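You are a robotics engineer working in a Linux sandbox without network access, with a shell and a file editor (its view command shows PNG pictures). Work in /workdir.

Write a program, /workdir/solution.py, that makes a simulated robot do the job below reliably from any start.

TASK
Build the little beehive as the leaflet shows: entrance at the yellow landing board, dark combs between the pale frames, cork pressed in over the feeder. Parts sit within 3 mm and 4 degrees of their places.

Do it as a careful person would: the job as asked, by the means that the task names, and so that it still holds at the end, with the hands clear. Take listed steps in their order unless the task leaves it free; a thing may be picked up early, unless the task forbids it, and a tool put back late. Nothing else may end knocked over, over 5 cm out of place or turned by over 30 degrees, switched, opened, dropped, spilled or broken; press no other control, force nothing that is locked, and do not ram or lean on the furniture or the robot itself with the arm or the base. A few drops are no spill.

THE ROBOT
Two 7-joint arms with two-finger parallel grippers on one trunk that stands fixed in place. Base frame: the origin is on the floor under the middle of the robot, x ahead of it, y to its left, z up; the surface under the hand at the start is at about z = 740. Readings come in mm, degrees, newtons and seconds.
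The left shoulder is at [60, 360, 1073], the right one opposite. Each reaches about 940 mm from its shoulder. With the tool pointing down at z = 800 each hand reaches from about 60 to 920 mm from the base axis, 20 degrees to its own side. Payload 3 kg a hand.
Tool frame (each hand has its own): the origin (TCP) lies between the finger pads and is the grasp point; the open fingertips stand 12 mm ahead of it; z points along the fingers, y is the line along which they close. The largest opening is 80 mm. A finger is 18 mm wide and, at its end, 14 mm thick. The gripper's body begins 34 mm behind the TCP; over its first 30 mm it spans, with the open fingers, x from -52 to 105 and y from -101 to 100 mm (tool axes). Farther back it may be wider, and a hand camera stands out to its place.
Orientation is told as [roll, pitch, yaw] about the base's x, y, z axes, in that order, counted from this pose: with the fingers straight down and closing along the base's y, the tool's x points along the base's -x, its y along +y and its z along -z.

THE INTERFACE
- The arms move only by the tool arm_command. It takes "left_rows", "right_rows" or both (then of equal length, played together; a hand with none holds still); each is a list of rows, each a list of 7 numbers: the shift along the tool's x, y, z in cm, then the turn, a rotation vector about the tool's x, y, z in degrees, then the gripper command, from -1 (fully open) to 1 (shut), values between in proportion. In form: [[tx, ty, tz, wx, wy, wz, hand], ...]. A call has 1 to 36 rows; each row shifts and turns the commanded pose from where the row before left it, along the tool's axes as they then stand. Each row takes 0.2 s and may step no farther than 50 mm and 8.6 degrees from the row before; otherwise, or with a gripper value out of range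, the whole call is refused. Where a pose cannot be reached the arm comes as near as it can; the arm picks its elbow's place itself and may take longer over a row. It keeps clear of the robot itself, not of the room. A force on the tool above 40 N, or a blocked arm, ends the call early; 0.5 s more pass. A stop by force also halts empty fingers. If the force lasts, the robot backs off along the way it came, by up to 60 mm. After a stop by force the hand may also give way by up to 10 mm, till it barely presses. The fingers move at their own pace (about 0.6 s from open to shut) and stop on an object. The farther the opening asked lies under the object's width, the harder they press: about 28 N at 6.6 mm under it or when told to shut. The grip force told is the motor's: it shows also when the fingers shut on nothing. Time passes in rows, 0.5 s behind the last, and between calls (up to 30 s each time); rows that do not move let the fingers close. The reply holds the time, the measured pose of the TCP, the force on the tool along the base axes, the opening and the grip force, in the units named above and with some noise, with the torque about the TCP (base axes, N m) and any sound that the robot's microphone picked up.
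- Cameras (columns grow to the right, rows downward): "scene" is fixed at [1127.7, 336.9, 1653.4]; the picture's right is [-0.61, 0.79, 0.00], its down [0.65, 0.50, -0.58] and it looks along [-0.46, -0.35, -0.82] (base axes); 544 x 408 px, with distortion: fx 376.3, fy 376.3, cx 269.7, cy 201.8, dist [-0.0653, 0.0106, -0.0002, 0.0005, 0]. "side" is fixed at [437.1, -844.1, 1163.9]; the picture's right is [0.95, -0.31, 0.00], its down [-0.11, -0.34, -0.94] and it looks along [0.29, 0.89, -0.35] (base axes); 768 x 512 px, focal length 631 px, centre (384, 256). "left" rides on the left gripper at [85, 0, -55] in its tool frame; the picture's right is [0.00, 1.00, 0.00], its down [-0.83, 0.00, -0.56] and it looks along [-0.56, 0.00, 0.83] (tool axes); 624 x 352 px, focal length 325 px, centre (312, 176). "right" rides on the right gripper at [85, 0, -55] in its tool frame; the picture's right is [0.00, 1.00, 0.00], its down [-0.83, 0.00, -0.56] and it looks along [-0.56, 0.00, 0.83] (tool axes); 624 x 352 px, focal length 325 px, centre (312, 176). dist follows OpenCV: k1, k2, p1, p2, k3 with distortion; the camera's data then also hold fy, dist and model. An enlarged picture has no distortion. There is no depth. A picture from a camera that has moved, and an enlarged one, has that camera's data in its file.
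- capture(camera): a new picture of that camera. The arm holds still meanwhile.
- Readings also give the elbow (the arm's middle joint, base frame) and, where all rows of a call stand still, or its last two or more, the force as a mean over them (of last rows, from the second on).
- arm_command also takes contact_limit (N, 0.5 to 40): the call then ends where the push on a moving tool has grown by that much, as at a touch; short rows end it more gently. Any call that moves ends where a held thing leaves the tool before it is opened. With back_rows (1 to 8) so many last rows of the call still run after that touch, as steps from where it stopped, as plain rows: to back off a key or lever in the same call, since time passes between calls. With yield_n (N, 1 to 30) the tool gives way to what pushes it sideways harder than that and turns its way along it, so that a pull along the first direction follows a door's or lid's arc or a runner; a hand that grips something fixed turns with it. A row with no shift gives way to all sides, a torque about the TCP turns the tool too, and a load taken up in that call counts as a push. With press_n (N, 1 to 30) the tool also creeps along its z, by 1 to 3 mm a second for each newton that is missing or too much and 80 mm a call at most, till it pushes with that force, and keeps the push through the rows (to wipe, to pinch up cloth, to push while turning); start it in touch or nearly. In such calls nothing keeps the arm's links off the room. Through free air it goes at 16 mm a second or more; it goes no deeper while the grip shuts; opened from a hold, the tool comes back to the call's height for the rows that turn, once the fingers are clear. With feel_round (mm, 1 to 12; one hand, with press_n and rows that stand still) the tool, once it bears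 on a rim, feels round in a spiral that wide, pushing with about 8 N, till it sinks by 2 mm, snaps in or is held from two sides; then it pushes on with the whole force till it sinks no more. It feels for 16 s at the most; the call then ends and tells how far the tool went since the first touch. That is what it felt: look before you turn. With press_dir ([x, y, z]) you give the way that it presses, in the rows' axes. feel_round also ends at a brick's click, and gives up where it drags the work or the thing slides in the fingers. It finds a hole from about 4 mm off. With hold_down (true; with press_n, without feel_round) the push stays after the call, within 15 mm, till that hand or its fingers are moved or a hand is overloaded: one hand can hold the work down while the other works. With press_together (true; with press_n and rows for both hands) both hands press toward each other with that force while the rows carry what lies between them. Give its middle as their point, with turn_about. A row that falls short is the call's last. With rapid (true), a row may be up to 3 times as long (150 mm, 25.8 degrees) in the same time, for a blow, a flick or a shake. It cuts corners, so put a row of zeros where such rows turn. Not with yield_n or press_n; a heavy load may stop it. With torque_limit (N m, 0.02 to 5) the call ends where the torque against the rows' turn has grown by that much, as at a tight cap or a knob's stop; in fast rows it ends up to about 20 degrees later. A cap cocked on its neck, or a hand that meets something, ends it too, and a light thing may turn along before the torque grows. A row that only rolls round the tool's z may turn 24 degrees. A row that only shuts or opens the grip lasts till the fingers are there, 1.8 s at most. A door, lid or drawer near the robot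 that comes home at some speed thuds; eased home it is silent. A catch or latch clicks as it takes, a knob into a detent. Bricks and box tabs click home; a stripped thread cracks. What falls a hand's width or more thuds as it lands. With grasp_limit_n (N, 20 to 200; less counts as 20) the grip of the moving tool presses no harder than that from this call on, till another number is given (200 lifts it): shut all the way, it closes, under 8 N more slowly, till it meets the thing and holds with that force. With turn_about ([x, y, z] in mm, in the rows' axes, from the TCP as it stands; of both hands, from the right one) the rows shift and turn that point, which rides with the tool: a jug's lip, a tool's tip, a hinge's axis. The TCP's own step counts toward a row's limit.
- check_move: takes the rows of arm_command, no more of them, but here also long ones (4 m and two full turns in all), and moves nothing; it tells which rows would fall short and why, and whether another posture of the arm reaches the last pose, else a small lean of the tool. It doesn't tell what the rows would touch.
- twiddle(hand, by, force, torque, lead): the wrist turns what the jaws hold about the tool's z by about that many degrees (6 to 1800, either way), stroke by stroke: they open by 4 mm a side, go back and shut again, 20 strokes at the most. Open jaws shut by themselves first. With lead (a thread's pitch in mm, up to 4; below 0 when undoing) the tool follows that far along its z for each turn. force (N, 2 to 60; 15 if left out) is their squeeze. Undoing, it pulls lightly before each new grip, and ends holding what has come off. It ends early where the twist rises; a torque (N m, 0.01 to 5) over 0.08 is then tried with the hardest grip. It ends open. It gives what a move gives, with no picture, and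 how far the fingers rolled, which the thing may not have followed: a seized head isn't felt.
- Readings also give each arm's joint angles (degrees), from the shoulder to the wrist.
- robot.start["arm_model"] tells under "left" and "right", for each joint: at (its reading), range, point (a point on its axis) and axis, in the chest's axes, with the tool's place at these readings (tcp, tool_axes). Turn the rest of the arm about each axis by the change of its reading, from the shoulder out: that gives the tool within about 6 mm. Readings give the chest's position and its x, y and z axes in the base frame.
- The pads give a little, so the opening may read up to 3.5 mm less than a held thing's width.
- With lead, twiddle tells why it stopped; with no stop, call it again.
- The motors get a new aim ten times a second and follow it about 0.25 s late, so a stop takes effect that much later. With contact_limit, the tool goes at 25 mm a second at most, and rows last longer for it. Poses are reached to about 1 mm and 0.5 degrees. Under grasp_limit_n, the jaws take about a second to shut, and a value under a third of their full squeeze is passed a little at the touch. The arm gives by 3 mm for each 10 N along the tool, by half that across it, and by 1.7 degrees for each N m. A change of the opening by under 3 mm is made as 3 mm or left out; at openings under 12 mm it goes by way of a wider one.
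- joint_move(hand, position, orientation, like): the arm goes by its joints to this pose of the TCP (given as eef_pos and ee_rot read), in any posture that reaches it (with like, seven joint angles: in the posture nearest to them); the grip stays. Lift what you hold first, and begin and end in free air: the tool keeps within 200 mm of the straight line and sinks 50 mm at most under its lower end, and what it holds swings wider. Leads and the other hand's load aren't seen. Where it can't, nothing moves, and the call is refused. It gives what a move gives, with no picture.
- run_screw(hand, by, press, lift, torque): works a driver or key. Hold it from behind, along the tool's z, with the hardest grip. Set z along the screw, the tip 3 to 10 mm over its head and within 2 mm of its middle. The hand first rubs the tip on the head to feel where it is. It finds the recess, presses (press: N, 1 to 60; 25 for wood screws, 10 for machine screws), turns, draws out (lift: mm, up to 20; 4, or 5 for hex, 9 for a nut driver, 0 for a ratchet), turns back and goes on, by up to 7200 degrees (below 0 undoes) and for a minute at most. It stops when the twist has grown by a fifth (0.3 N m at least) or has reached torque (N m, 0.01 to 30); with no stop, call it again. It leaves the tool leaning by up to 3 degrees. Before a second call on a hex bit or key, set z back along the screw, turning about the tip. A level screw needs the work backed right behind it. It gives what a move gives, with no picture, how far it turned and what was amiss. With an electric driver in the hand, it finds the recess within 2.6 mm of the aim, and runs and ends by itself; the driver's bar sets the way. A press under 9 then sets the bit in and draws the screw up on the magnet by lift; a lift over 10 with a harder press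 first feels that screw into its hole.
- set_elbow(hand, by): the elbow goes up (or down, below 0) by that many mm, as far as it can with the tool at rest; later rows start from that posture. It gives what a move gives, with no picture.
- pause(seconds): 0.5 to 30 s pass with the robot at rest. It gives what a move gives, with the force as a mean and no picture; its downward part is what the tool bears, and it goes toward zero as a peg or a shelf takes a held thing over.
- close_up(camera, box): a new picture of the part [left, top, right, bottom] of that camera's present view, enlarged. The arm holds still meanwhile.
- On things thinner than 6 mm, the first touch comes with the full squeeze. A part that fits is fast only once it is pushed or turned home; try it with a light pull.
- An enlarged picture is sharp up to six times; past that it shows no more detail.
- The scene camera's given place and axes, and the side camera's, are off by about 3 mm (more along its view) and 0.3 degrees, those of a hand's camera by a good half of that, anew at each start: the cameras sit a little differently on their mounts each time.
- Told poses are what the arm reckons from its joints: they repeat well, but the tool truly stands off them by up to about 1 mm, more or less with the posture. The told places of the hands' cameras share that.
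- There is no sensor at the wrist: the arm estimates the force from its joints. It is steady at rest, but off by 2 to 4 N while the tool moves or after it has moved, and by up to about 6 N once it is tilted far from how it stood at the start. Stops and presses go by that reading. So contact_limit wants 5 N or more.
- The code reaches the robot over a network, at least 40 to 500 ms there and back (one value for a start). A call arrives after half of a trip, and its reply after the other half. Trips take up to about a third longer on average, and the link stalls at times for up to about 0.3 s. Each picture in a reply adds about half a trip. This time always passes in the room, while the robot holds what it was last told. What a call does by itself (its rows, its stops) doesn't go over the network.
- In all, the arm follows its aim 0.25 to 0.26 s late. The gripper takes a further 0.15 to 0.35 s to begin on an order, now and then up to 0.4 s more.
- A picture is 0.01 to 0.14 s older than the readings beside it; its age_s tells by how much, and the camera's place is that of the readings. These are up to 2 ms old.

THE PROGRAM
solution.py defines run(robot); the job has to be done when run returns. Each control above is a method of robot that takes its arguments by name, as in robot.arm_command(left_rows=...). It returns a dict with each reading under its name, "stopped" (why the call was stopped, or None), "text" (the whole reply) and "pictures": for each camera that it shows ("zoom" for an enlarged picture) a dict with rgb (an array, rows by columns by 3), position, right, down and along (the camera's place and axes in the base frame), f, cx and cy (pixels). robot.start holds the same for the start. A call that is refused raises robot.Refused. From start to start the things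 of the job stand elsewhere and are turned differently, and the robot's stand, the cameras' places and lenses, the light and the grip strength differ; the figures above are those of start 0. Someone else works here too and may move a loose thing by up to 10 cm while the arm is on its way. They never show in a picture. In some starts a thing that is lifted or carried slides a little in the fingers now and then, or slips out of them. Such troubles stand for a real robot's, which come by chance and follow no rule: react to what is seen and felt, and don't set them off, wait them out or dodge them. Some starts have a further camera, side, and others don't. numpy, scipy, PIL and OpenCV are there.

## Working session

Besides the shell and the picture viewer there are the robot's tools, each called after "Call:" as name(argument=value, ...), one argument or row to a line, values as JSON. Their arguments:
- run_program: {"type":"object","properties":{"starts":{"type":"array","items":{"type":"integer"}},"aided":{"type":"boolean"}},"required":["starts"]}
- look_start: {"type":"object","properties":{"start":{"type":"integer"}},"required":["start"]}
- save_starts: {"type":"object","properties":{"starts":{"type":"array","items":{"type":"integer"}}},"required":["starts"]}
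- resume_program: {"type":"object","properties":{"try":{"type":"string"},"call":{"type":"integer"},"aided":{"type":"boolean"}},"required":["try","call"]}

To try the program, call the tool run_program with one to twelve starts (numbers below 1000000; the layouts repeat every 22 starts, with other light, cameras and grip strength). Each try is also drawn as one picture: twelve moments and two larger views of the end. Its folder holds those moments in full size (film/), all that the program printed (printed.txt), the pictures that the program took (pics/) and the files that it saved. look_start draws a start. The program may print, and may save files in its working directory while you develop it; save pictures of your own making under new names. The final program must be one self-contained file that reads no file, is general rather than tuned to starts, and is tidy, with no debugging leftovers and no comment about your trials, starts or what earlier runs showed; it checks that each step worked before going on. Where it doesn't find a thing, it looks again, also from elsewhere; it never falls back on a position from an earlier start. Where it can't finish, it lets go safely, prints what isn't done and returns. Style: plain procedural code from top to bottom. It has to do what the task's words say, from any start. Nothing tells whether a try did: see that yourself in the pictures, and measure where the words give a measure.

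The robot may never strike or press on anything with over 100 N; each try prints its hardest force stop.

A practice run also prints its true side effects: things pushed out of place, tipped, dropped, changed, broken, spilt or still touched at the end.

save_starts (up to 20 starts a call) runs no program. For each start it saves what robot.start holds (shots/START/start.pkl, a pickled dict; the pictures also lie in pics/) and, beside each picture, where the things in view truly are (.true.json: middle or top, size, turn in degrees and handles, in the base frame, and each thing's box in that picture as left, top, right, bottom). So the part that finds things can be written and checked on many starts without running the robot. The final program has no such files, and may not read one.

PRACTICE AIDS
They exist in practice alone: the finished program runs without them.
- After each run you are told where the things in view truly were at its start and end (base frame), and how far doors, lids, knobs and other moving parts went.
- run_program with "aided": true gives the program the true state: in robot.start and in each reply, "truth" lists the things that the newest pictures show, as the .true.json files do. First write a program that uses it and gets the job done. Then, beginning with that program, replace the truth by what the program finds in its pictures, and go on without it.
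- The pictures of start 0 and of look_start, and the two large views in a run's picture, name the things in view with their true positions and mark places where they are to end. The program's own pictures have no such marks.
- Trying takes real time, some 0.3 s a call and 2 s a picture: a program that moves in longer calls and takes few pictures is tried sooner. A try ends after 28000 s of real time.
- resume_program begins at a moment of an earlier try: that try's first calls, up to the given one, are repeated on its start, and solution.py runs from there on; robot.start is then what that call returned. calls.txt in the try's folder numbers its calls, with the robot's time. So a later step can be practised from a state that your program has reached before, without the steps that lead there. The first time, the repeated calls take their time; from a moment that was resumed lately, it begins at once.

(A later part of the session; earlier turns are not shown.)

```bash
cd /workdir && diff -r src_ctx14 src
```

```text
diff -r src_ctx14/6_take.py src/6_take.py
110a111,176
> # ---------------------------------------------------------------- sliding the hive
> 
> def square():
>     """The heading next to the hive's at which it stands along the table's edge."""
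>     return 90 * np.sign(heading(places["floor"]))
> 
> 
> def drags(xs, yaws, ignore):
>     """Ways of the hive to such places and headings: the end, a merit for the room, the hive's poses, and the least gap."""
>     start = np.r_[places["floor"][:2, 3], heading(places["floor"])]
>     outline = shape_of("floor")["points"]
>     outline = outline[outline[:, 2] < 20][::3] * (1, 1, 0) + (0, 0, 15)
>     shares = np.linspace(0, 1, 13)[1:, None]
>     for end in grid(xs, np.arange(-30, 61, 10), yaws):
>         for bend in (1, 0.4, 2.5):
>             way = start + (end - start) * shares ** np.array([1, bend, bend])
>             poses = twist(np.c_[way[:, :2], np.full(12, TABLE), np.zeros((12, 2)), way[:, 2]])
>             room = gap(apply(poses, outline), ["floor", *built, *ignore]).min(1)
>             brink = max(0, TABLE_X[0] + 8 - apply(poses, grid(both(107), both(77), [0]))[..., 0].min())
>             merit = 4 * min(room.min(), 12) + min(room[-1], 35) - 0.15 * abs(end[1] - 10) - (bend != 1) - 20 * brink
>             yield end, merit, poses, room.min()
> 
> 
> def handles():
>     """The grasps by which the hive can be drawn, as far as it is built, and how wide it is there."""
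>     walls = [built[name] for name in LONG_WALLS if name in built]
>     if "cover" in built:
>         spots, yaws, tilts, width = [built["cover"] @ shift(z=27)], range(0, 360, 90), [0, 10], 26
>     elif walls:
>         spots, yaws, tilts, width = [seat @ shift(z=4.5) for seat in walls], [0, 180], [0], 9
>     else:
>         spots, yaws, tilts, width = shifts(grid(both(95), both(65), [112])), both(90), range(0, 50, 10), 24
>     return [spot @ pose(pitch=-tilt, yaw=yaw) @ DOWN for spot in spots for yaw, tilt in grid(yaws, tilts)], width
> 
> 
> def over_handle(robot, side, turn):
>     """Takes a hand over the grasp by which it best draws the hive and turns it so far. Gives that grasp and its width."""
>     ways, width = handles()
>     tools = places["floor"] @ np.array(ways)
>     grasp = ways[np.argmin(lean(tools) + 3 * np.maximum(0, stretch(side, tools @ shift(z=-70)) - 690)
>                            + 0.2 * abs(wrist_turn(side, tools) + turn / 2)
>                            + 0.05 * norm(tools[:, :3, 3] - shoulder(side), axis=1))]
>     hands[side]["grip"] = 1 - (width + 26) / 40
>     travel(robot, side, drawn_in(side, places["floor"] @ grasp @ shift(z=-140)))
>     return grasp, width
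> 
> 
> def draw(robot, side, grasp, width, way):
>     """Takes hold of the hive and slides it through the poses."""
>     hand, T = hands[side], places["floor"] @ grasp
>     there = move(robot, side, T @ shift(z=-50), T, step=8, contact_limit=12)
>     try:
>         if there and set_opening(robot, side, 0) and abs(hand["opening"] - width) < 4:
>             hand.update(holds="floor", held=inv(grasp))
>             move(robot, side, *(way @ grasp), step=9)
>     finally:
>         hand["holds"] = None
>         astray.discard("floor")
>         level("floor")
>         move_hive(places["floor"])
>         set_opening(robot, side, width + 26)
>         move(robot, side, hand["aim"] @ shift(z=-50), step=15)
>     if apart(places["floor"], way[-1])[0] > 15:
>         raise Setback("the floor did not come along")
> 
> 
diff -r src_ctx14/7_recover.py src/7_recover.py
64c64,65
<         costs += np.min([effort(side, places["floor"] @ seat @ options) for seat in seats], axis=0)
---
>         hive = pose((665, 10, TABLE), yaw=square()) if overreach(places["floor"]) > 0 else places["floor"]     # once drawn back
>         costs += np.min([effort(side, hive @ seat @ options) for seat in seats], axis=0)
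91c92
<     ups = [((0, 0, 1), 0)]
---
>     ups = [((0, 0, 1), 80 * (name in WALLS))]       # a wall topples easily
335c336
<     """The tool's pose behind a part and the way to push it, toward where it has the most room."""
---
>     """The tool's pose behind a part and the stroke that pushes it toward where it has the most room."""
354c355
<             return tools[best[prices.argmin()]], ways[chosen[best[prices.argmin()]]]
---
>             return tools[best[prices.argmin()]], 55 * ways[chosen[best[prices.argmin()]]]
358,361c359,362
< def nudge(robot, side, T, way):
<     """Pushes with the shut fingers from T."""
<     trace("nudge", T, way)
<     hands[side]["grip"] = 1.0
---
> def nudge(robot, side, T, stroke, opening=0):
>     """Pushes with a fingertip from T."""
>     trace("nudge", T, stroke)
>     hands[side]["grip"] = 1 - opening / 40
365,366c366,424
<         move(robot, side, shift(*55 * way) @ T, step=4, contact_limit=10)
<     move(robot, side, shift(*(0, 0, 45) - 4 * way) @ hands[side]["aim"], step=10)
---
>         move(robot, side, shift(*stroke) @ T, step=4, contact_limit=10)
>     move(robot, side, shift(*(0, 0, 45) - 4 * stroke / norm(stroke)) @ hands[side]["aim"], step=10)
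> 
> 
> def way_out(name):
>     """For a part that lies flat on the hive's floor: the heading by which it is to leave, and how far it may go without falling."""
>     points, loose = apply(places[name], shape_of(name)["points"]), set(places) - {"floor", *built}
>     chart, options = relief(loose, 0), []
>     for yaw in heading(places["floor"]) + 90 * round(direction(in_hive(name)[:3, 0]) / 90) + np.array([0, 180]):
>         way = pose(yaw=yaw)[:3, 0]
>         steps = np.outer(np.arange(0, 300, 5), way)
>         borne = abs(height_over(chart, (*middle(name)[:2], TABLE + 19) + steps)) < 2
>         if not borne[0] or abs(places[name][2, 1]) < 0.9 or middle(name)[2] > TABLE + 45:
>             return None
>         steps = steps[:max(1, borne.argmin() - 3)]
>         blocked = np.sum(gap(points + steps[:, None], loose) < -3)
>         ahead = np.clip((middle(name) - places["floor"][:3, 3]) @ way, -10, 10)     # it may be between the posts there already
>         options.append((0.5 * blocked + (wrap(yaw - 180) / 10) ** 2 - 10 * ahead, yaw, norm(steps[-1])))
>     trace("way out", np.array(options).ravel())
>     return min(options)[1:]
> 
> 
> def plan_push(side, name, yaw, length):
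>     """The open hand's pose with one fingertip behind a part on the hive's floor and the other over it, and its stroke.
> 
>     The stroke leads along the heading, and so far aside that a part which lies askew comes straight between the posts.
>     """
>     askew = wrap(2 * (direction(places[name][:3, 0]) - yaw)) / 2
>     strokes = np.outer(np.arange(0, min(length + 6, 30 if abs(askew) > 1.2 else 70) + 1, 5),
>                        pose(yaw=yaw + np.clip(5 * askew, -15, 15))[:3, 0])
>     rear = pose((*middle(name)[:2], TABLE + 23), yaw=yaw + askew) @ shift(-shape_of(name)["bounds"][1, 0] - 12)
>     aside, tilt, tip, turn, flip = grid(np.arange(-24, 25, 3), np.arange(-30, 31, 10), (9, 14, 21), np.arange(-21, 22, 7), both(90)).T
>     tools = (rear @ shifts(np.c_[0 * aside, aside, 9 * abs(np.sin(np.radians(tilt)))]) @ turns(np.c_[tilt, -tip, turn])
>              @ shift(47) @ turns(np.outer(flip, (0, 0, 1))) @ DOWN @ shift(z=-12))
>     points, chart = apply(tools, hand_points(80)), relief([name], 2)
>     clear = np.cumprod([height_over(chart, points + stroke).min(1) > 1 for stroke in strokes], 0).sum(0) - 1
>     sound = np.flatnonzero((height_over(relief([], 2), points).min(1) > 1) & (clear >= 4))
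>     prices = effort(side, tools[sound]) + 2 * abs(aside[sound]) - 8 * clear[sound]
>     trace("pushes", side, len(sound), prices.min(initial=np.inf))
>     if prices.min(initial=np.inf) < TOO_HARD:
>         return tools[sound[prices.argmin()]], strokes[clear[sound[prices.argmin()]]]
>     return None
> 
> 
> def push_out(robot, side, name, yaw, length):
>     """Stands the hive so that a part's way out leads over the table's edge; if it stands so, pushes the part along that way."""
>     was = places["floor"]
>     goal = square() + np.clip(heading(was) + wrap(180 - yaw) - square(), -75, 75)
>     nearest = TABLE_X[0] + 8 + abs(pose(yaw=goal)[0, :2]) @ (107, 77)
>     if abs(goal - heading(was)) > 15 or not -15 < was[0, 3] - nearest < 30:
>         way = max(drags(nearest + np.array([0, 10, 20]), [goal], [name]), key=lambda drag: drag[1] - drag[0][0])[2]
>         draw(robot, side, *over_handle(robot, side, goal - heading(was)), way)
>         places[name] = places["floor"] @ inv(was) @ places[name]
>         return
>     for each in side, OTHER[side]:
>         if push := plan_push(each, name, yaw, length):
>             stand_back(robot, OTHER[each])
>             return nudge(robot, each, *push, 80)
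>     raise GiveUp(f"the {name} cannot be got out of the hive")
386a445,446
>     if name in WALLS + FRAMES and (out := way_out(name)):
>         return push_out(robot, side, name, *out)
401a462,470
> def way_to_take(side, name, seats):
>     """The hand that is to take a part as it lies, and its proper grasp or else its makeshift, if there is one."""
>     between = abs(middle(name)[1]) < 150 and hands[OTHER[side]]["calibrated"]
>     for each in (side, OTHER[side]) if between else (side,):
>         if way := proper_grasp(each, name, seats) or makeshift(each, name):
>             return each, way
>     return side, None
> 
> 
419,429c488,489
<             if way := proper_grasp(side, name, seats):
<                 seize(robot, side, name, *way)
<                 break
<             if way := makeshift(side, name):
<                 seize(robot, side, name, *way[:3])
<                 if way[3] is None:
<                     hand_over(robot, side)
<                     side = OTHER[side]
<                     break
<                 stand_down(robot, side, way[3])
<             else:
---
>             side, way = way_to_take(side, name, seats)
>             if not way:
430a491,500
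>                 continue
>             stand_back(robot, OTHER[side])
>             seize(robot, side, name, *way[:3])
>             if len(way) == 3:
>                 break
>             if way[3] is None:
>                 hand_over(robot, side)
>                 side = OTHER[side]
>                 break
>             stand_down(robot, side, way[3])
448,449d517
<             if seats:
<                 keep_in_reach(robot, side)
451a520,521
>             if seats:
>                 keep_in_reach(robot, side)
diff -r src_ctx14/8_steps.py src/8_steps.py
4c4
<     """By how much a hive at this pose stands too far off for an upright hand, or too near the table's edge."""
---
>     """By how much a hive at this pose stands too far off for an upright hand, too near the table's edge, or too askew."""
7c7
<     return max(farthest - LONGEST, TABLE_X[0] + 90 - floor[0, 3])
---
>     return max(farthest - LONGEST, TABLE_X[0] + 90 - floor[0, 3], abs(heading(floor) - square()) - 45)
12,16d11
<     start = np.r_[places["floor"][:2, 3], heading(places["floor"])]
<     outline = shape_of("floor")["points"]
<     outline = outline[outline[:, 2] < 20][::3] * (1, 1, 0) + (0, 0, 15)
<     square = 90 * np.sign(start[2])
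<     shares = np.linspace(0, 1, 13)[1:, None]
18,25c13,15
<     for end in grid([645, 665, 685], np.arange(-30, 61, 10), square + np.array([-10, 0, 10])):
<         for bend in (1, 0.4, 2.5):
<             way = start + (end - start) * shares ** np.array([1, bend, bend])
<             poses = twist(np.c_[way[:, :2], np.full(12, TABLE), np.zeros((12, 2)), way[:, 2]])
<             room = gap(apply(poses, outline), ["floor", *built, *ignore]).min(1)
<             merit = (4 * min(room.min(), 12) + min(room[-1], 35) - 0.15 * abs(end[0] - 665) - 0.15 * abs(end[1] - 10)
<                      - 0.3 * abs(end[2] - square + 10) - (bend != 1) - 5 * max(0, overreach(poses[-1]) + 12))
<             options.append((merit, poses, room.min()))
---
>     for end, merit, poses, room in drags([645, 665, 685], square() + np.array([-10, 0, 10]), ignore):
>         merit -= 0.15 * abs(end[0] - 665) + 0.3 * abs(end[2] - square() + 10) + 5 * max(0, overreach(poses[-1]) + 12)
>         options.append((merit, poses, room))
29,40d18
< def handles():
<     """The grasps by which the hive can be drawn, as far as it is built, and how wide it is there."""
<     walls = [built[name] for name in LONG_WALLS if name in built]
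<     if "cover" in built:
<         spots, yaws, tilts, width = [built["cover"] @ shift(z=27)], range(0, 360, 90), [0, 10], 26
<     elif walls:
<         spots, yaws, tilts, width = [seat @ shift(z=4.5) for seat in walls], [0, 180], [0], 9
<     else:
<         spots, yaws, tilts, width = shifts(grid(both(95), both(65), [112])), both(90), range(0, 50, 10), 24
<     return [spot @ pose(pitch=-tilt, yaw=yaw) @ DOWN for spot in spots for yaw, tilt in grid(yaws, tilts)], width
< 
< 
42,43c20
<     """Takes hold of the hive and slides it toward the robot."""
<     hand, (ways, width) = hands[side], handles()
---
>     """Slides the hive to where it can be built."""
49,53c26
<     tools = places[name] @ np.array(ways)
<     grasp = ways[np.argmin(lean(tools) + 3 * np.maximum(0, stretch(side, tools @ shift(z=-70)) - 690)
<                            + 0.2 * abs(wrist_turn(side, tools)) + 0.05 * norm(tools[:, :3, 3] - shoulder(side), axis=1))]
<     hand["grip"] = 1 - (width + 26) / 40
<     travel(robot, side, drawn_in(side, places[name] @ grasp @ shift(z=-140)))
---
>     grasp, width = over_handle(robot, side, square() - heading(places[name]))
58,72c31
<     way, T = plan_drag([])[0], places[name] @ grasp
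<     there = move(robot, side, T @ shift(z=-50), T, step=8, contact_limit=12)
<     try:
<         if there and set_opening(robot, side, 0) and abs(hand["opening"] - width) < 4:
<             hand.update(holds=name, held=inv(grasp))
<             move(robot, side, *(way @ grasp), step=9)
<     finally:
<         hand["holds"] = None
<         astray.discard(name)
<         level(name)
<         move_hive(places[name])
<         set_opening(robot, side, width + 26)
<         move(robot, side, hand["aim"] @ shift(z=-50), step=15)
<     if apart(places[name], way[-1])[0] > 15:
<         raise Setback("the floor did not come along")
---
>     draw(robot, side, grasp, width, plan_drag([])[0])
```

```bash
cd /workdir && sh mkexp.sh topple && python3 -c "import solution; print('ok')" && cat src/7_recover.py
```

```text
ok
# ---------------------------------------------------------------- getting a fallen part back

def pinch(axis, width, xs, ys, zs):
    """Places where the fingers can close on a part along one of its axes."""
    turn = {"x": pose(yaw=90), "y": np.eye(4), "z": pose(roll=90)}[axis]
    return [(shift(*point) @ turn, width) for point in grid(xs, ys, zs)]


def frame_pinches(width):
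    """By its faces, or by a lug of its top bar."""
    return (pinch("y", width, [-20, 20], [0], [-8, -81]) + pinch("y", width, both(42), [0], [-12, -45, -81])
            + pinch("z", 10, both(61), [0], [-5]))


SHORT_WALL_PINCHES = pinch("y", 9, both(45), [0], [-13, -52, -85]) + pinch("y", 9, [0], [0], [-13, -86])
PINCHES = {"long wall": (pinch("y", 16, [-74, -32, 32, 74], [3.5], [-20]) + pinch("y", 9, [-75, -30, 30, 75], [0], [-91])
                         + pinch("y", 9, both(75), [0], [-55]) + pinch("z", 22, [-48, -16, 16, 48], [9], [-20])),
           "entrance wall": SHORT_WALL_PINCHES + pinch("x", 36.5, both(40.25), [0], [-106.3]), "vent wall": SHORT_WALL_PINCHES,
           "feeder": frame_pinches(24), "comb": frame_pinches(15.6),
           "pale frame": frame_pinches(15.6) + pinch("z", 10, [-25, 0, 25], both(6.2), [-5]),
           "cover": (pinch("x", 26, [0], [0], [26]) + pinch("y", 26, [0], [0], [26])
                     + pinch("z", 6, both(97), [-50, 0, 50], [9]) + pinch("z", 6, [-70, 0, 70], both(72), [9])),
           "cork": ([(pose((0, 0, z), yaw=yaw), 30) for z, yaw in grid([13, 19], np.arange(0, 180, 15))]
                    + pinch("z", 25, [0], [0], [12.5])),
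           "roof": pinch("y", 16, [-100, -50, 0, 50, 100], [0], [74])}
sought = []         # parts whose recovery waits till another is out of the way
TOO_HARD = 300      # the cost above which a way is not tried
EDGE_LINE = TABLE_X[0] + 23     # a flat part whose middle is here can be taken by what overhangs the table

# The fingers may go round a part askew, as it will turn to the pads when they shut. An entry gives the tool's turn,
# how much wider than the part the fingers open, and a price.
ENTRIES = [(pose(roll=roll, yaw=yaw), share * (PLAY + 0.3 * np.hypot(roll, yaw)), 2.5 * np.hypot(roll, yaw) + 70 * (1 - share))
           for roll, yaw, share in grid([0, -10, 10, -22, 22, -36, 36], [0, -22, 22], [1, 0.5])]
ENTRIES.sort(key=lambda entry: entry[2])


def entry_costs(side, name, grasps, width, entry):
    """For each grasp of a part where it lies: what it costs to get there, endlessly much if the hand would meet something."""
    askew, play, price = entry
    tools, points, chart = places[name] @ grasps @ askew, hand_points(width + play), relief([name], 2)
    sound = np.flatnonzero(lean(tools) < 100)
    for ground, back in ((chart, 0), (chart, 20), (chart, 40), (relief([], 2), 60)):
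        sound = sound[height_over(ground, apply(tools[sound], points - (0, 0, back))).min(1) > 1]
    around = apply(grasps[sound] @ askew, np.r_[points, points - (0, 0, 15)])
    sound = sound[np.all([(around @ planes[:, :3].T - planes[:, 3]).max(2).min(1) > 1
                          for planes in shape_of(name)["solids"]], axis=0)]
    costs = np.full(len(grasps), np.inf)
    costs[sound] = price + effort(side, tools[sound])
    return costs


def proper_grasps(name):
    """The grasps with which a part can go to its seat, and a price for each."""
    slides = np.zeros((1, 3)) if name in ROUND else grid([0, -15, 15, -30, 30], [0], [0, 6 if name in WALLS else 4])
    return (shifts(slides)[:, None] @ grasps(name)).reshape(-1, 4, 4), np.repeat(abs(slides) @ (1, 1, 3), len(grasps(name)))


def proper_grasp(side, name, seats):
    """A grasp of the part as it lies with which it can go straight to a seat, its width and the entry, if there is one."""
    (options, prices), width = proper_grasps(name), HOLDS[kind(name)][2]
    entries = [entry for entry in ENTRIES if name not in ROUND or np.allclose(entry[0], np.eye(4))]     # round things stay askew
    costs = prices + [entry_costs(side, name, options, width, entry) for entry in entries]
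    if seats:
        hive = pose((665, 10, TABLE), yaw=square()) if overreach(places["floor"]) > 0 else places["floor"]     # once drawn back
        costs += np.min([effort(side, hive @ seat @ options) for seat in seats], axis=0)
    entry, best = np.unravel_index(costs.argmin(), costs.shape)
    trace("proper", costs.min(), options[best], *entries[entry])
    return (options[best], width, entries[entry]) if costs.min() < TOO_HARD else None


def seize(robot, side, name, grasp, width, entry):
    """Takes a part that lies anyhow, by the given grasp."""
    hand, T = hands[side], places[name] @ grasp @ entry[0]
    hand["failed"].append(T)
    hand["grip"] = 1 - (width + entry[1]) / 40
    reach(robot, side, T @ shift(z=-60), T, drawn_in(side, shift(z=60) @ T))
    if not move(robot, side, T @ shift(z=-32), step=5, rest=2, contact_limit=8):
        raise Setback(f"the hand met something on its way to the {name}")
    miss = (T @ shift(z=-32) - hand["tool"])[:3, 3]
    if not move(robot, side, shift(*0.7 * miss) @ T, step=3, contact_limit=7):
        short = apart(hand["tool"], T)[0]
        move(robot, side, hand["aim"] @ shift(z=-1 if short < 4 else -50), step=10)
        if short >= 4:
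            raise Setback(f"the hand met something at the {name}")
    close_on(robot, side, name, grasp, width)
    rise(robot, side, CLEAR_Z + 40, step=25)
    hand["failed"].pop()


def rests(name):
    """The ways in which a part stands firmly by itself: its pose on the table, and what it costs to go on from there."""
    ups = [((0, 0, 1), 80 * (name in WALLS))]       # a wall topples easily
    if name == "cork":
        ups += [((*way, 0), 90) for way in ring(1, sides=12)]
    return [(stood(name, shift(*-shape_of(name)["bounds"].mean(0)), up), price) for up, price in ups]


def release_for(side, name, grasp, width):
    """The best tool pose at which to stand down a part that is held by the grasp, and its cost."""
    spots = twist(grid(np.arange(580, 820, 25), np.arange(140, 670, 30) * SIGN[side], [0], [0], [0], np.arange(0, 360, 30)))
    best, charts = (np.inf, None), [relief([name], margin) for margin in (4, 20, 50)]
    for rest, price in rests(name):
        if lean(rest @ grasp) > 95 or price > best[0]:
            continue
        points = apply(spots @ rest, shape_of(name)["points"][::3])
        cramped = [(points[..., 2] - height_over(chart, points) != TABLE).any(1) for chart in charts]
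        tools = spots @ rest @ grasp
        hand = np.concatenate([hand_points(width + PLAY) - (0, 0, back) for back in (0, 50)])
        free = np.flatnonzero(~cramped[0] & (points[..., 0].min(1) > TABLE_X[0] + 10))
        free = free[height_over(charts[0], apply(tools[free], hand)).min(1) > 2]
        cost = (price + effort(side, tools[free]) + 25 * np.sum(cramped, axis=0)[free]
                + 0.7 * np.maximum(0, 650 - points[free, :, 0].min(1))
                + 0.2 * np.maximum(0, 200 - abs(tools[free, 1, 3] - middle(name)[1])))
        if cost.min(initial=np.inf) < best[0]:
            best = cost.min(), tools[free][cost.argmin()]
    return best


def second_grasps(name, grasp, width):
    """The proper grasps, priced by the room that they leave to a hand which has the part by the given grasp."""
    options, prices = proper_grasps(name)
    points = hand_points(HOLDS[kind(name)][2] + PLAY)
    points = apply(inv(grasp) @ options, np.r_[points, points - (0, 0, 30)])
    room = np.min([(points @ planes[:, :3].T - planes[:, 3]).max(2).min(1)
                   for planes in hand_solids(width + PLAY) + CAMERA_SOLIDS], axis=0)
    return options, np.where(room > 15, prices + 2 * np.maximum(0, 45 - room), np.inf)


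def makeshift(side, name):
    """A pinch of the part as it lies, its width and the entry, if there is one from which the part can be got upright.

    Also gives where to stand the part down, unless it is better passed to the other hand.
    """
    ways = np.array([pose(pitch=pitch) @ pose(yaw=yaw) @ shift(z=-back)
                     for pitch, yaw, back in grid(np.arange(0, 360, 7.5), (0, 180), (0, 3, 6, 9))])
    passing = 50 if name not in ("cork", "roof") and hands[OTHER[side]]["calibrated"] else np.inf
    standing, best = rests(name), (TOO_HARD, None)
    for entry in ENTRIES:
        options = []
        for place, width in PINCHES[kind(name)]:
            prices = entry_costs(side, name, place @ ways, width, entry)
            prices += 4 * norm(ways[:, :3, 3], axis=1) + 0.1 * norm(place[:2, 3])
            for price, grasp in zip(prices[prices < best[0]], place @ ways[prices < best[0]]):
                passed = price + passing + second_grasps(name, grasp, width)[1].min()
                best = min(best, (passed, (grasp, width, entry, None)), key=lambda way: way[0])
                options += [(price + more + 0.8 * lean(rest @ grasp), price, grasp, width)
                            for rest, more in standing if lean(rest @ grasp) < 95]
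        for least, price, grasp, width in sorted(options, key=lambda option: option[0])[:10]:
            if least < best[0]:
                cost, release = release_for(side, name, grasp, width)
                best = min(best, (price + cost, (grasp, width, entry, release)), key=lambda way: way[0])
        if best[0] < 130 + entry[2]:
            break
    trace("makeshift", best[0], *((best[1][0], *best[1][2], best[1][3]) if best[1] else ()))
    return best[1]


def meeting(side):
    """Where a hand is to hold out its part, and the grasp by which the other hand is to take it."""
    hand, count = hands[side], 20000
    name, dice = hand["holds"], np.random.default_rng(len(hand["failed"]))
    options, prices = second_grasps(name, inv(hand["held"]), hand["opening"])
    chosen, centres = dice.integers(len(options), size=count), dice.uniform((600, -60, 1040), (720, 60, 1100), (count, 3))
    parts = (shifts(centres) @ turns(Rotation.random(count, dice).as_rotvec(degrees=True))
             @ shift(*-shape_of(name)["bounds"].mean(0)))
    tools = {side: parts @ inv(hand["held"]), OTHER[side]: parts @ options[chosen]}
    leverage = abs(np.cross(centres - tools[side][:, :3, 3], tools[side][:, :3, 1])[:, 2])
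    prices = prices[chosen] + 0.3 * leverage
    for each, T in tools.items():
        prices += 60 * T[:, 1, 2] * SIGN[each] + 40 * np.maximum(0, -T[:, 0, 2]) + 2 * np.maximum(0, lean(T) - 85)
    best = np.argsort(prices)[:250]
    prices = prices[best] + sum(effort(each, T[best]) for each, T in tools.items())
    if prices.min() > TOO_HARD:
        raise Setback(f"the hands cannot meet at the {name}")
    trace("meeting", prices.min(), *(T[best[prices.argmin()]] @ DOWN for T in tools.values()), options[chosen[best[prices.argmin()]]])
    return tools[side][best[prices.argmin()]], options[chosen[best[prices.argmin()]]]


def hand_over(robot, side):
    """Passes the held part to the other hand, which takes it by a proper grasp."""
    giver, other, taker = hands[side], OTHER[side], hands[OTHER[side]]
    name = giver["holds"]
    width = HOLDS[kind(name)][2]
    swings = twist(grid(np.arange(-6, 7, 2), [0], np.arange(-6, 7, 2), [0], np.arange(-50, 51, 1.5), [0]))
    for _ in range(4):
        T, grasp = meeting(side)
        before = T @ giver["held"] @ grasp @ shift(z=-80)
        giver["failed"].append(T)
        taker["grip"] = 1 - (width + PLAY) / 40
        reach(robot, other, shift(y=-130 * SIGN[side]) @ before)
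        reach(robot, side, shift(y=130 * SIGN[side]) @ T)
        if move(robot, side, T, step=25) and move(robot, other, before, step=25):
            was = places[name]
            seen, share = track(name, was, [look(robot, other)], LOOSE / 2, giver["tool"] @ swings @ giver["held"])
            trace("offered", untwist(inv(was) @ seen), share)
            if share > SURE:
                giver["held"], goal = inv(giver["tool"]) @ seen, seen @ grasp
            if (share > SURE and apart(was, seen)[1] < 10 and move(robot, other, goal @ shift(z=-32), step=10, rest=2)
                    and move(robot, other, goal, step=4, contact_limit=7)):
                set_opening(robot, other, 0)
                if abs(taker["opening"] - width) < 4:
                    break
                set_opening(robot, other, width + PLAY)
        move(robot, other, before, shift(y=-130 * SIGN[side]) @ before, step=20)
        move(robot, side, shift(y=130 * SIGN[side]) @ T, step=20)
    else:
        raise Setback(f"the {name} did not pass to the other hand")
    taker.update({"holds": name, "held": inv(grasp), "taken": inv(grasp), "taken at": giver["taken at"] @ giver["held"] @ grasp})
    let_go(robot, side, PLAY)
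    move(robot, side, shift(y=130 * SIGN[side]) @ T @ shift(z=-50), step=20)
    move(robot, other, shift(y=-130 * SIGN[side]) @ goal, step=20)
    straighten(robot, side)


def stand_down(robot, side, release):
    """Sets the held part on the table with the tool about at release, and lets it go."""
    hands[side]["failed"].append(release)
    reach(robot, side, shift(z=40) @ release, release, release @ shift(z=-50))
    if move(robot, side, shift(z=6) @ release, step=5, rest=0, contact_limit=7):
        move(robot, side, shift(z=-10) @ release, step=1.5, contact_limit=5)
    move(robot, side, shift(z=0.3) @ hands[side]["tool"], rest=2)
    let_go(robot, side, PLAY)
    move(robot, side, hands[side]["aim"] @ shift(z=-25), step=10, rest=0)
    hands[side]["failed"].pop()


def put_away(robot, side):
    """Stands the part that a hand holds on a free spot of the table, or else where it came from."""
    hand = hands[side]
    for tries in range(6):
        if hand["holds"]:
            astray.add(hand["holds"])
            release = release_for(side, hand["holds"], inv(hand["held"]), hand["opening"])[1]
            try:
                stand_down(robot, side, hand["taken at"] if release is None or tries > 3 else release)
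            except Setback as setback:
                print(f"Setback: {setback}")
    if hand["holds"]:
        raise GiveUp(f"there is no way to put the {hand['holds']} down")


def slide_ways(side, name, chart):
    """Ways to slide a part till it overhangs the table's edge, the best first: rows of motions, and their lengths."""
    dice, centre, count = np.random.default_rng(len(hands[side]["failed"])), middle(name), 3000
    ys, leads, rolls = grid(np.arange(60, 640, 15) * SIGN[side], (-30, -15, 0, 15, 30), both(90)).T
    ends = (shifts(np.c_[np.full(len(ys), TABLE_X[0] - 15), ys, np.full(len(ys), TABLE)]) @ turns(np.outer(leads, (0, 0, 1)))
            @ pose(pitch=-90) @ turns(np.outer(rolls, (0, 0, 1))) @ DOWN)
    prices = effort(side, ends) + 0.5 * abs(leads)
    chosen, turn = dice.choice(np.flatnonzero(prices < np.inf), count), dice.normal(0, 30, count) * dice.integers(0, 3, count)
    corners = apply(turns(np.outer(turn, (0, 0, 1))), apply(places[name], grid(*shape_of(name)["bounds"].T)) - centre)
    foremost = corners[np.arange(count), corners[..., 0].argmin(1)]
< truncated lines 254-255 >
...          ys[chosen] - 0.7 * foremost[:, 1] - centre[1], turn]
    vias = goals * dice.random((count, 3)) + dice.normal(size=goals.shape) * (60, 60, 20) * dice.integers(0, 2, (count, 1))
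    vias[:count // 5] = goals[:count // 5] / 2
    shares = np.linspace(0, 1, 13)[1:, None]
    ways = np.concatenate([vias[:, None] * shares, vias[:, None] + (goals - vias)[:, None] * shares], 1)
    motions = twist(np.insert(ways, [2, 2, 2], 0, axis=2) + (*centre, 0, 0, 0)) @ shift(*-centre)
    points = apply(motions @ places[name], shape_of(name)["points"][::7])
    height = height_over(chart, points)
    steps = norm(np.diff(ways, axis=1, prepend=0), axis=2)
    blocked = (height < -3).sum(2) + 0.1 * (points[..., 2] - height > TABLE + 1).sum(2)
    cost = prices[chosen] + 0.2 * abs(turn) + (steps * (0.1 + 0.6 * blocked)).sum(1)
    cost[((ways[..., 0] + centre[0]).min(1) < min(EDGE_LINE, centre[0]) - 1) | (norm(goals, axis=1) < 20)] = np.inf
    best = np.argsort(cost)[:60]
    trace("ways", cost[best[0]], goals[best[0]], vias[best[0]], blocked[best[0]])
    return motions[best], steps[best].cumsum(1)


def touches_on(name, opening):
    """Tool poses with both fingertips on the upper face of a wall or frame, and how poor each is."""
    T, bounds = places[name], shape_of(name)["bounds"]
    face = T @ shift(0, np.sign(T[2, 1]) * -bounds[0, 1], bounds[0, 2] / 2)
    x, z, yaw, pitch = grid([0, -12, 12, -35, 35], [0, -12, 12, -30, 30], np.arange(0, 360, 22.5), [0, -20, 20, -38, 38]).T
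    touches = (shifts(apply(face, np.c_[x, 0 * x, z])) @ turns(np.outer(yaw, (0, 0, 1))) @ turns(np.outer(pitch, (0, 1, 0)))
               @ DOWN @ shift(z=-12))
    tips = apply(touches, grid([0], both(opening / 2 + 4), [12]))
    drops = (tips - face[:3, 3]) @ face[:3, 1] / face[2, 1]
    under = apply(inv(face), tips - drops[..., None] * (0, 0, 1))[..., [0, 2]]
    on_face = (abs(under) < (bounds[1, 0] - 10 * (name in FRAMES) - 3, -bounds[0, 2] / 2 - 3)).all((1, 2))
    touches = shifts(np.outer(9 * np.sin(np.radians(abs(pitch))) - drops.min(1), (0, 0, 1))) @ touches
    return touches[on_face], (np.hypot(x, z) + 3 * np.ptp(drops, axis=1) + 0.4 * abs(pitch))[on_face]


def plan_slide(side, name):
    """For a way to the table's edge: the fingers' opening, the tool's poses along its first stretch, and what the part sweeps."""
    chart, slope = relief([name], 4), angle_of(abs(places[name][2, 1]))
    if name not in WALLS + FRAMES or slope > 55 or middle(name)[2] > TABLE + 70:
        return None
    most = 260 if slope < 8 and middle(name)[2] < TABLE + 16 else 70
    starts = {}
    for opening in (80, 30):
        touches, prices = touches_on(name, opening)
        clear = np.flatnonzero(height_over(chart, apply(touches, hand_points(opening))).min(1) > -1)
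        prices = prices[clear] + effort(side, touches[clear])
        best = np.argsort(prices)[:min(150, np.sum(prices < TOO_HARD))]
        starts[opening] = touches[clear[best]], prices[best]
    for motions, lengths in zip(*slide_ways(side, name, chart)):
        count, options = max(1, np.sum(lengths <= most)), []
        for opening, (touches, prices) in starts.items():
            tools = np.r_[[np.eye(4)], motions[:count]][:, None] @ touches
            sound = (stretch(side, tools) < LONGEST - 4) & (abs(wrist_turn(side, tools)) < 155)
            sound &= height_over(chart, apply(tools, hand_points(opening))).min(2) > -1
            sound &= apply(tools, grid([0], both(opening / 2), [12]))[..., 0].min(2) > TABLE_X[0]
            poor = prices + (opening < 80) * (10 + abs(heading(motions[count - 1])))
            options += [(200 * lengths[far - 1] / lengths[count - 1] - poor[k], opening, tools[:far + 1, k])
                        for k, far in enumerate(sound.cumprod(0).sum(0) - 1)
                        if far > 0 and lengths[far - 1] >= min(25, lengths[count - 1])]
        if options:
            return *max(options, key=lambda option: option[0])[1:], apply(motions @ places[name], shape_of(name)["points"])
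    return None


def slide(robot, side, name, opening, tools):
    """Presses the open fingertips on a wall or frame and slides it, briskly enough for them not to creep on it."""
    hand = hands[side]
    trace("slide", opening, tools[0], tools[-1])
    hand["grip"] = 1 - opening / 40
    hand["failed"].append(tools[0])
    reach(robot, side, shift(z=35) @ tools[0], *tools[::-4][::-1])
    move(robot, side, shift(z=4) @ tools[0], step=6, contact_limit=7)
    tools = tools @ inv(tools[0]) @ hand["aim"]
    fine = [T for A, B in zip(tools, tools[1:]) for T in line(A, B, 1, 0.7)]
    path = [tools[0]] * 8
    for T, onward in zip(fine, fine[1:]):
        if max(np.divide(apart(path[-1], onward), (13, 8.4))) > 1 and len(path) < 33:
            path.append(T)
    path += [T] * 2 if len(path) < 33 else path[-1:] * 2
    follow(robot, side, path, press_n=12, press_dir=(-path[0][2, :3]).tolist())
    move(robot, side, shift(z=45) @ hand["aim"], step=10, rest=2)
    hand["aim"], places[name] = hand["tool"], path[-1] @ inv(path[0]) @ places[name]
    hand["failed"].pop()


def plan_nudge(side, name):
    """The tool's pose behind a part and the stroke that pushes it toward where it has the most room."""
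    dice, count = np.random.default_rng(len(hands[side]["failed"])), 6000
    points, chart, whole = apply(places[name], shape_of(name)["points"]), relief([name], 2), relief([], 2)
    ways = turns(grid([0], [0], direction(places[name][:3, 0]) + np.arange(0, 360, 22.5)))[:, :3, 0]
    crowding = np.array([400 * np.mean([height_over(chart, points + ahead * way) < -3 for ahead in (20, 40)])
                         + 100 * np.mean(height_over(relief([name], 60), points + 40 * way) < -3)
                         + 0.5 * abs(middle(name)[0] + 40 * way[0] - 700) for way in ways])
    for _ in range(6):
        chosen = dice.integers(len(ways), size=count)
        tips = dice.choice(points, count) + dice.uniform((-6, -6, -9), (6, 6, -5), (count, 3))
        tools = (shifts(tips - 25 * ways[chosen]) @ turns(dice.uniform(-1, 1, (count, 3)) * (40, 40, 0))
                 @ turns(dice.uniform(0, 360, (count, 1)) * (0, 0, 1)) @ DOWN @ shift(z=-12))
        prices = crowding[chosen] + abs(np.cross(tips - middle(name), ways[chosen])[:, 2]) + 0.5 * lean(tools)
        best = np.argsort(prices)
        for ground, ahead in ((whole, 0), (chart, 20), (chart, 40), (chart, 55)):
            best = best[height_over(ground, apply(tools[best], hand_points(0)) + ahead * ways[chosen[best], None]).min(1) > 1]
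        prices = prices[best[:100]] + effort(side, tools[best[:100]])
        trace("nudges", prices.min(initial=np.inf))
        if prices.min(initial=np.inf) < TOO_HARD:
            return tools[best[prices.argmin()]], 55 * ways[chosen[best[prices.argmin()]]]
    return None


def nudge(robot, side, T, stroke, opening=0):
    """Pushes with a fingertip from T."""
    trace("nudge", T, stroke)
    hands[side]["grip"] = 1 - opening / 40
    hands[side]["failed"].append(T)
    reach(robot, side, shift(z=40) @ T, T)
    if move(robot, side, T, step=5, contact_limit=7):
        move(robot, side, shift(*stroke) @ T, step=4, contact_limit=10)
    move(robot, side, shift(*(0, 0, 45) - 4 * stroke / norm(stroke)) @ hands[side]["aim"], step=10)


def way_out(name):
    """For a part that lies flat on the hive's floor: the heading by which it is to leave, and how far it may go without falling."""
    points, loose = apply(places[name], shape_of(name)["points"]), set(places) - {"floor", *built}
    chart, options = relief(loose, 0), []
    for yaw in heading(places["floor"]) + 90 * round(direction(in_hive(name)[:3, 0]) / 90) + np.array([0, 180]):
        way = pose(yaw=yaw)[:3, 0]
        steps = np.outer(np.arange(0, 300, 5), way)
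        borne = abs(height_over(chart, (*middle(name)[:2], TABLE + 19) + steps)) < 2
        if not borne[0] or abs(places[name][2, 1]) < 0.9 or middle(name)[2] > TABLE + 45:
            return None
        steps = steps[:max(1, borne.argmin() - 3)]
        blocked = np.sum(gap(points + steps[:, None], loose) < -3)
        ahead = np.clip((middle(name) - places["floor"][:3, 3]) @ way, -10, 10)     # it may be between the posts there already
        options.append((0.5 * blocked + (wrap(yaw - 180) / 10) ** 2 - 10 * ahead, yaw, norm(steps[-1])))
    trace("way out", np.array(options).ravel())
    return min(options)[1:]


def plan_push(side, name, yaw, length):
    """The open hand's pose with one fingertip behind a part on the hive's floor and the other over it, and its stroke.

    The stroke leads along the heading, and so far aside that a part which lies askew comes straight between the posts.
    """
    askew = wrap(2 * (direction(places[name][:3, 0]) - yaw)) / 2
    strokes = np.outer(np.arange(0, min(length + 6, 30 if abs(askew) > 1.2 else 70) + 1, 5),
                       pose(yaw=yaw + np.clip(5 * askew, -15, 15))[:3, 0])
    rear = pose((*middle(name)[:2], TABLE + 23), yaw=yaw + askew) @ shift(-shape_of(name)["bounds"][1, 0] - 12)
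    aside, tilt, tip, turn, flip = grid(np.arange(-24, 25, 3), np.arange(-30, 31, 10), (9, 14, 21), np.arange(-21, 22, 7), both(90)).T
    tools = (rear @ shifts(np.c_[0 * aside, aside, 9 * abs(np.sin(np.radians(tilt)))]) @ turns(np.c_[tilt, -tip, turn])
             @ shift(47) @ turns(np.outer(flip, (0, 0, 1))) @ DOWN @ shift(z=-12))
    points, chart = apply(tools, hand_points(80)), relief([name], 2)
    clear = np.cumprod([height_over(chart, points + stroke).min(1) > 1 for stroke in strokes], 0).sum(0) - 1
    sound = np.flatnonzero((height_over(relief([], 2), points).min(1) > 1) & (clear >= 4))
    prices = effort(side, tools[sound]) + 2 * abs(aside[sound]) - 8 * clear[sound]
    trace("pushes", side, len(sound), prices.min(initial=np.inf))
    if prices.min(initial=np.inf) < TOO_HARD:
        return tools[sound[prices.argmin()]], strokes[clear[sound[prices.argmin()]]]
    return None


def push_out(robot, side, name, yaw, length):
    """Stands the hive so that a part's way out leads over the table's edge; if it stands so, pushes the part along that way."""
    was = places["floor"]
    goal = square() + np.clip(heading(was) + wrap(180 - yaw) - square(), -75, 75)
    nearest = TABLE_X[0] + 8 + abs(pose(yaw=goal)[0, :2]) @ (107, 77)
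    if abs(goal - heading(was)) > 15 or not -15 < was[0, 3] - nearest < 30:
        way = max(drags(nearest + np.array([0, 10, 20]), [goal], [name]), key=lambda drag: drag[1] - drag[0][0])[2]
        draw(robot, side, *over_handle(robot, side, goal - heading(was)), way)
        places[name] = places["floor"] @ inv(was) @ places[name]
        return
    for each in side, OTHER[side]:
        if push := plan_push(each, name, yaw, length):
            stand_back(robot, OTHER[each])
            return nudge(robot, each, *push, 80)
    raise GiveUp(f"the {name} cannot be got out of the hive")


def hindrance(side, name, points, within):
    """The loose part that comes nearest to the points, if it is within that distance and there is room for it elsewhere."""
    gaps = {other: gap(points, set(places) - {other}).min() for other in PARTS if other not in [name, *built, *sought]}
    for other in sorted(gaps, key=gaps.get):
        if gaps[other] < within and release_for(side, other, grasps(other)[0], HOLDS[kind(other)][2])[0] < TOO_HARD:
            return other
    return None


def clear_away(robot, side, name, seats=()):
    stand_back(robot, OTHER[side])
    if not hands[side]["holds"]:
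        take(robot, side, name, [places[name]])
    put_away(robot, side)


def shift_about(robot, side, name, tries):
    """Does something toward a grasp of a part that offers none."""
    if name in WALLS + FRAMES and (out := way_out(name)):
        return push_out(robot, side, name, *out)
    way = plan_slide(side, name)
    other = hindrance(side, name, *((way[2], 0) if way else (apply(places[name], shape_of(name)["points"]), 45)))
    trace("hindrance", other)
    if not way and (tries < 2 or not other) and (push := plan_nudge(side, name)):
        nudge(robot, side, *push)
    elif other:
        sought.append(name)
        attempt(robot, clear_away, nearer_hand(side, middle(other)), other)
        sought.pop()
    elif way:
        slide(robot, side, name, *way[:2])
    else:
        raise GiveUp(f"the {name} lies where it cannot be taken")


def way_to_take(side, name, seats):
    """The hand that is to take a part as it lies, and its proper grasp or else its makeshift, if there is one."""
    between = abs(middle(name)[1]) < 150 and hands[OTHER[side]]["calibrated"]
    for each in (side, OTHER[side]) if between else (side,):
        if way := proper_grasp(each, name, seats) or makeshift(each, name):
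            return each, way
    return side, None


def recover(robot, side, name, seats):
    """Gets a part that lies astray into a hand, unless it is in its seat. Gives that hand."""
    if name == "floor":
        raise GiveUp("the floor is not to be found")
    for hand in hands.values():
        hand["failed"] = []
    for tries in range(25):
        try:
            for each in SIGN:
                put_away(robot, each)
            rise(robot, side, step=20)
            side = locate(robot, side, name, seats)
            seat = min(seats, key=lambda seat: off_seat(name, seat), default=None)
            if seats and off_seat(name, seat) < 2.5:
                if name != "cork":      # which is still to be pressed
                    built[name] = seat
                break
            side, way = way_to_take(side, name, seats)
            if not way:
                shift_about(robot, side, name, tries)
                continue
            stand_back(robot, OTHER[side])
            seize(robot, side, name, *way[:3])
            if len(way) == 3:
                break
            if way[3] is None:
                hand_over(robot, side)
                side = OTHER[side]
                break
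            stand_down(robot, side, way[3])
        except Setback as setback:
            print(f"Setback: {setback}")
    else:
        raise GiveUp(f"the {name} could not be got back")
    astray.discard(name)
    straighten(robot, side)
    return side


def attempt(robot, step, side, name, seats=()):
    """Does a step with a part, and begins it anew after a setback; after several, with a fresh grasp."""
    for again in range(10):
        try:
            if again and name not in astray:
                rise(robot, side, step=12)
            if again == 5:
                put_away(robot, side)
            if name in astray:
                side = recover(robot, side, name, seats)
            if seats:
                keep_in_reach(robot, side)
            if name not in built:
                step(robot, side, name, seats)
            return
        except Setback as setback:
            print(f"Setback: {setback}")
    raise GiveUp(f"the {name} gave too many setbacks")
```

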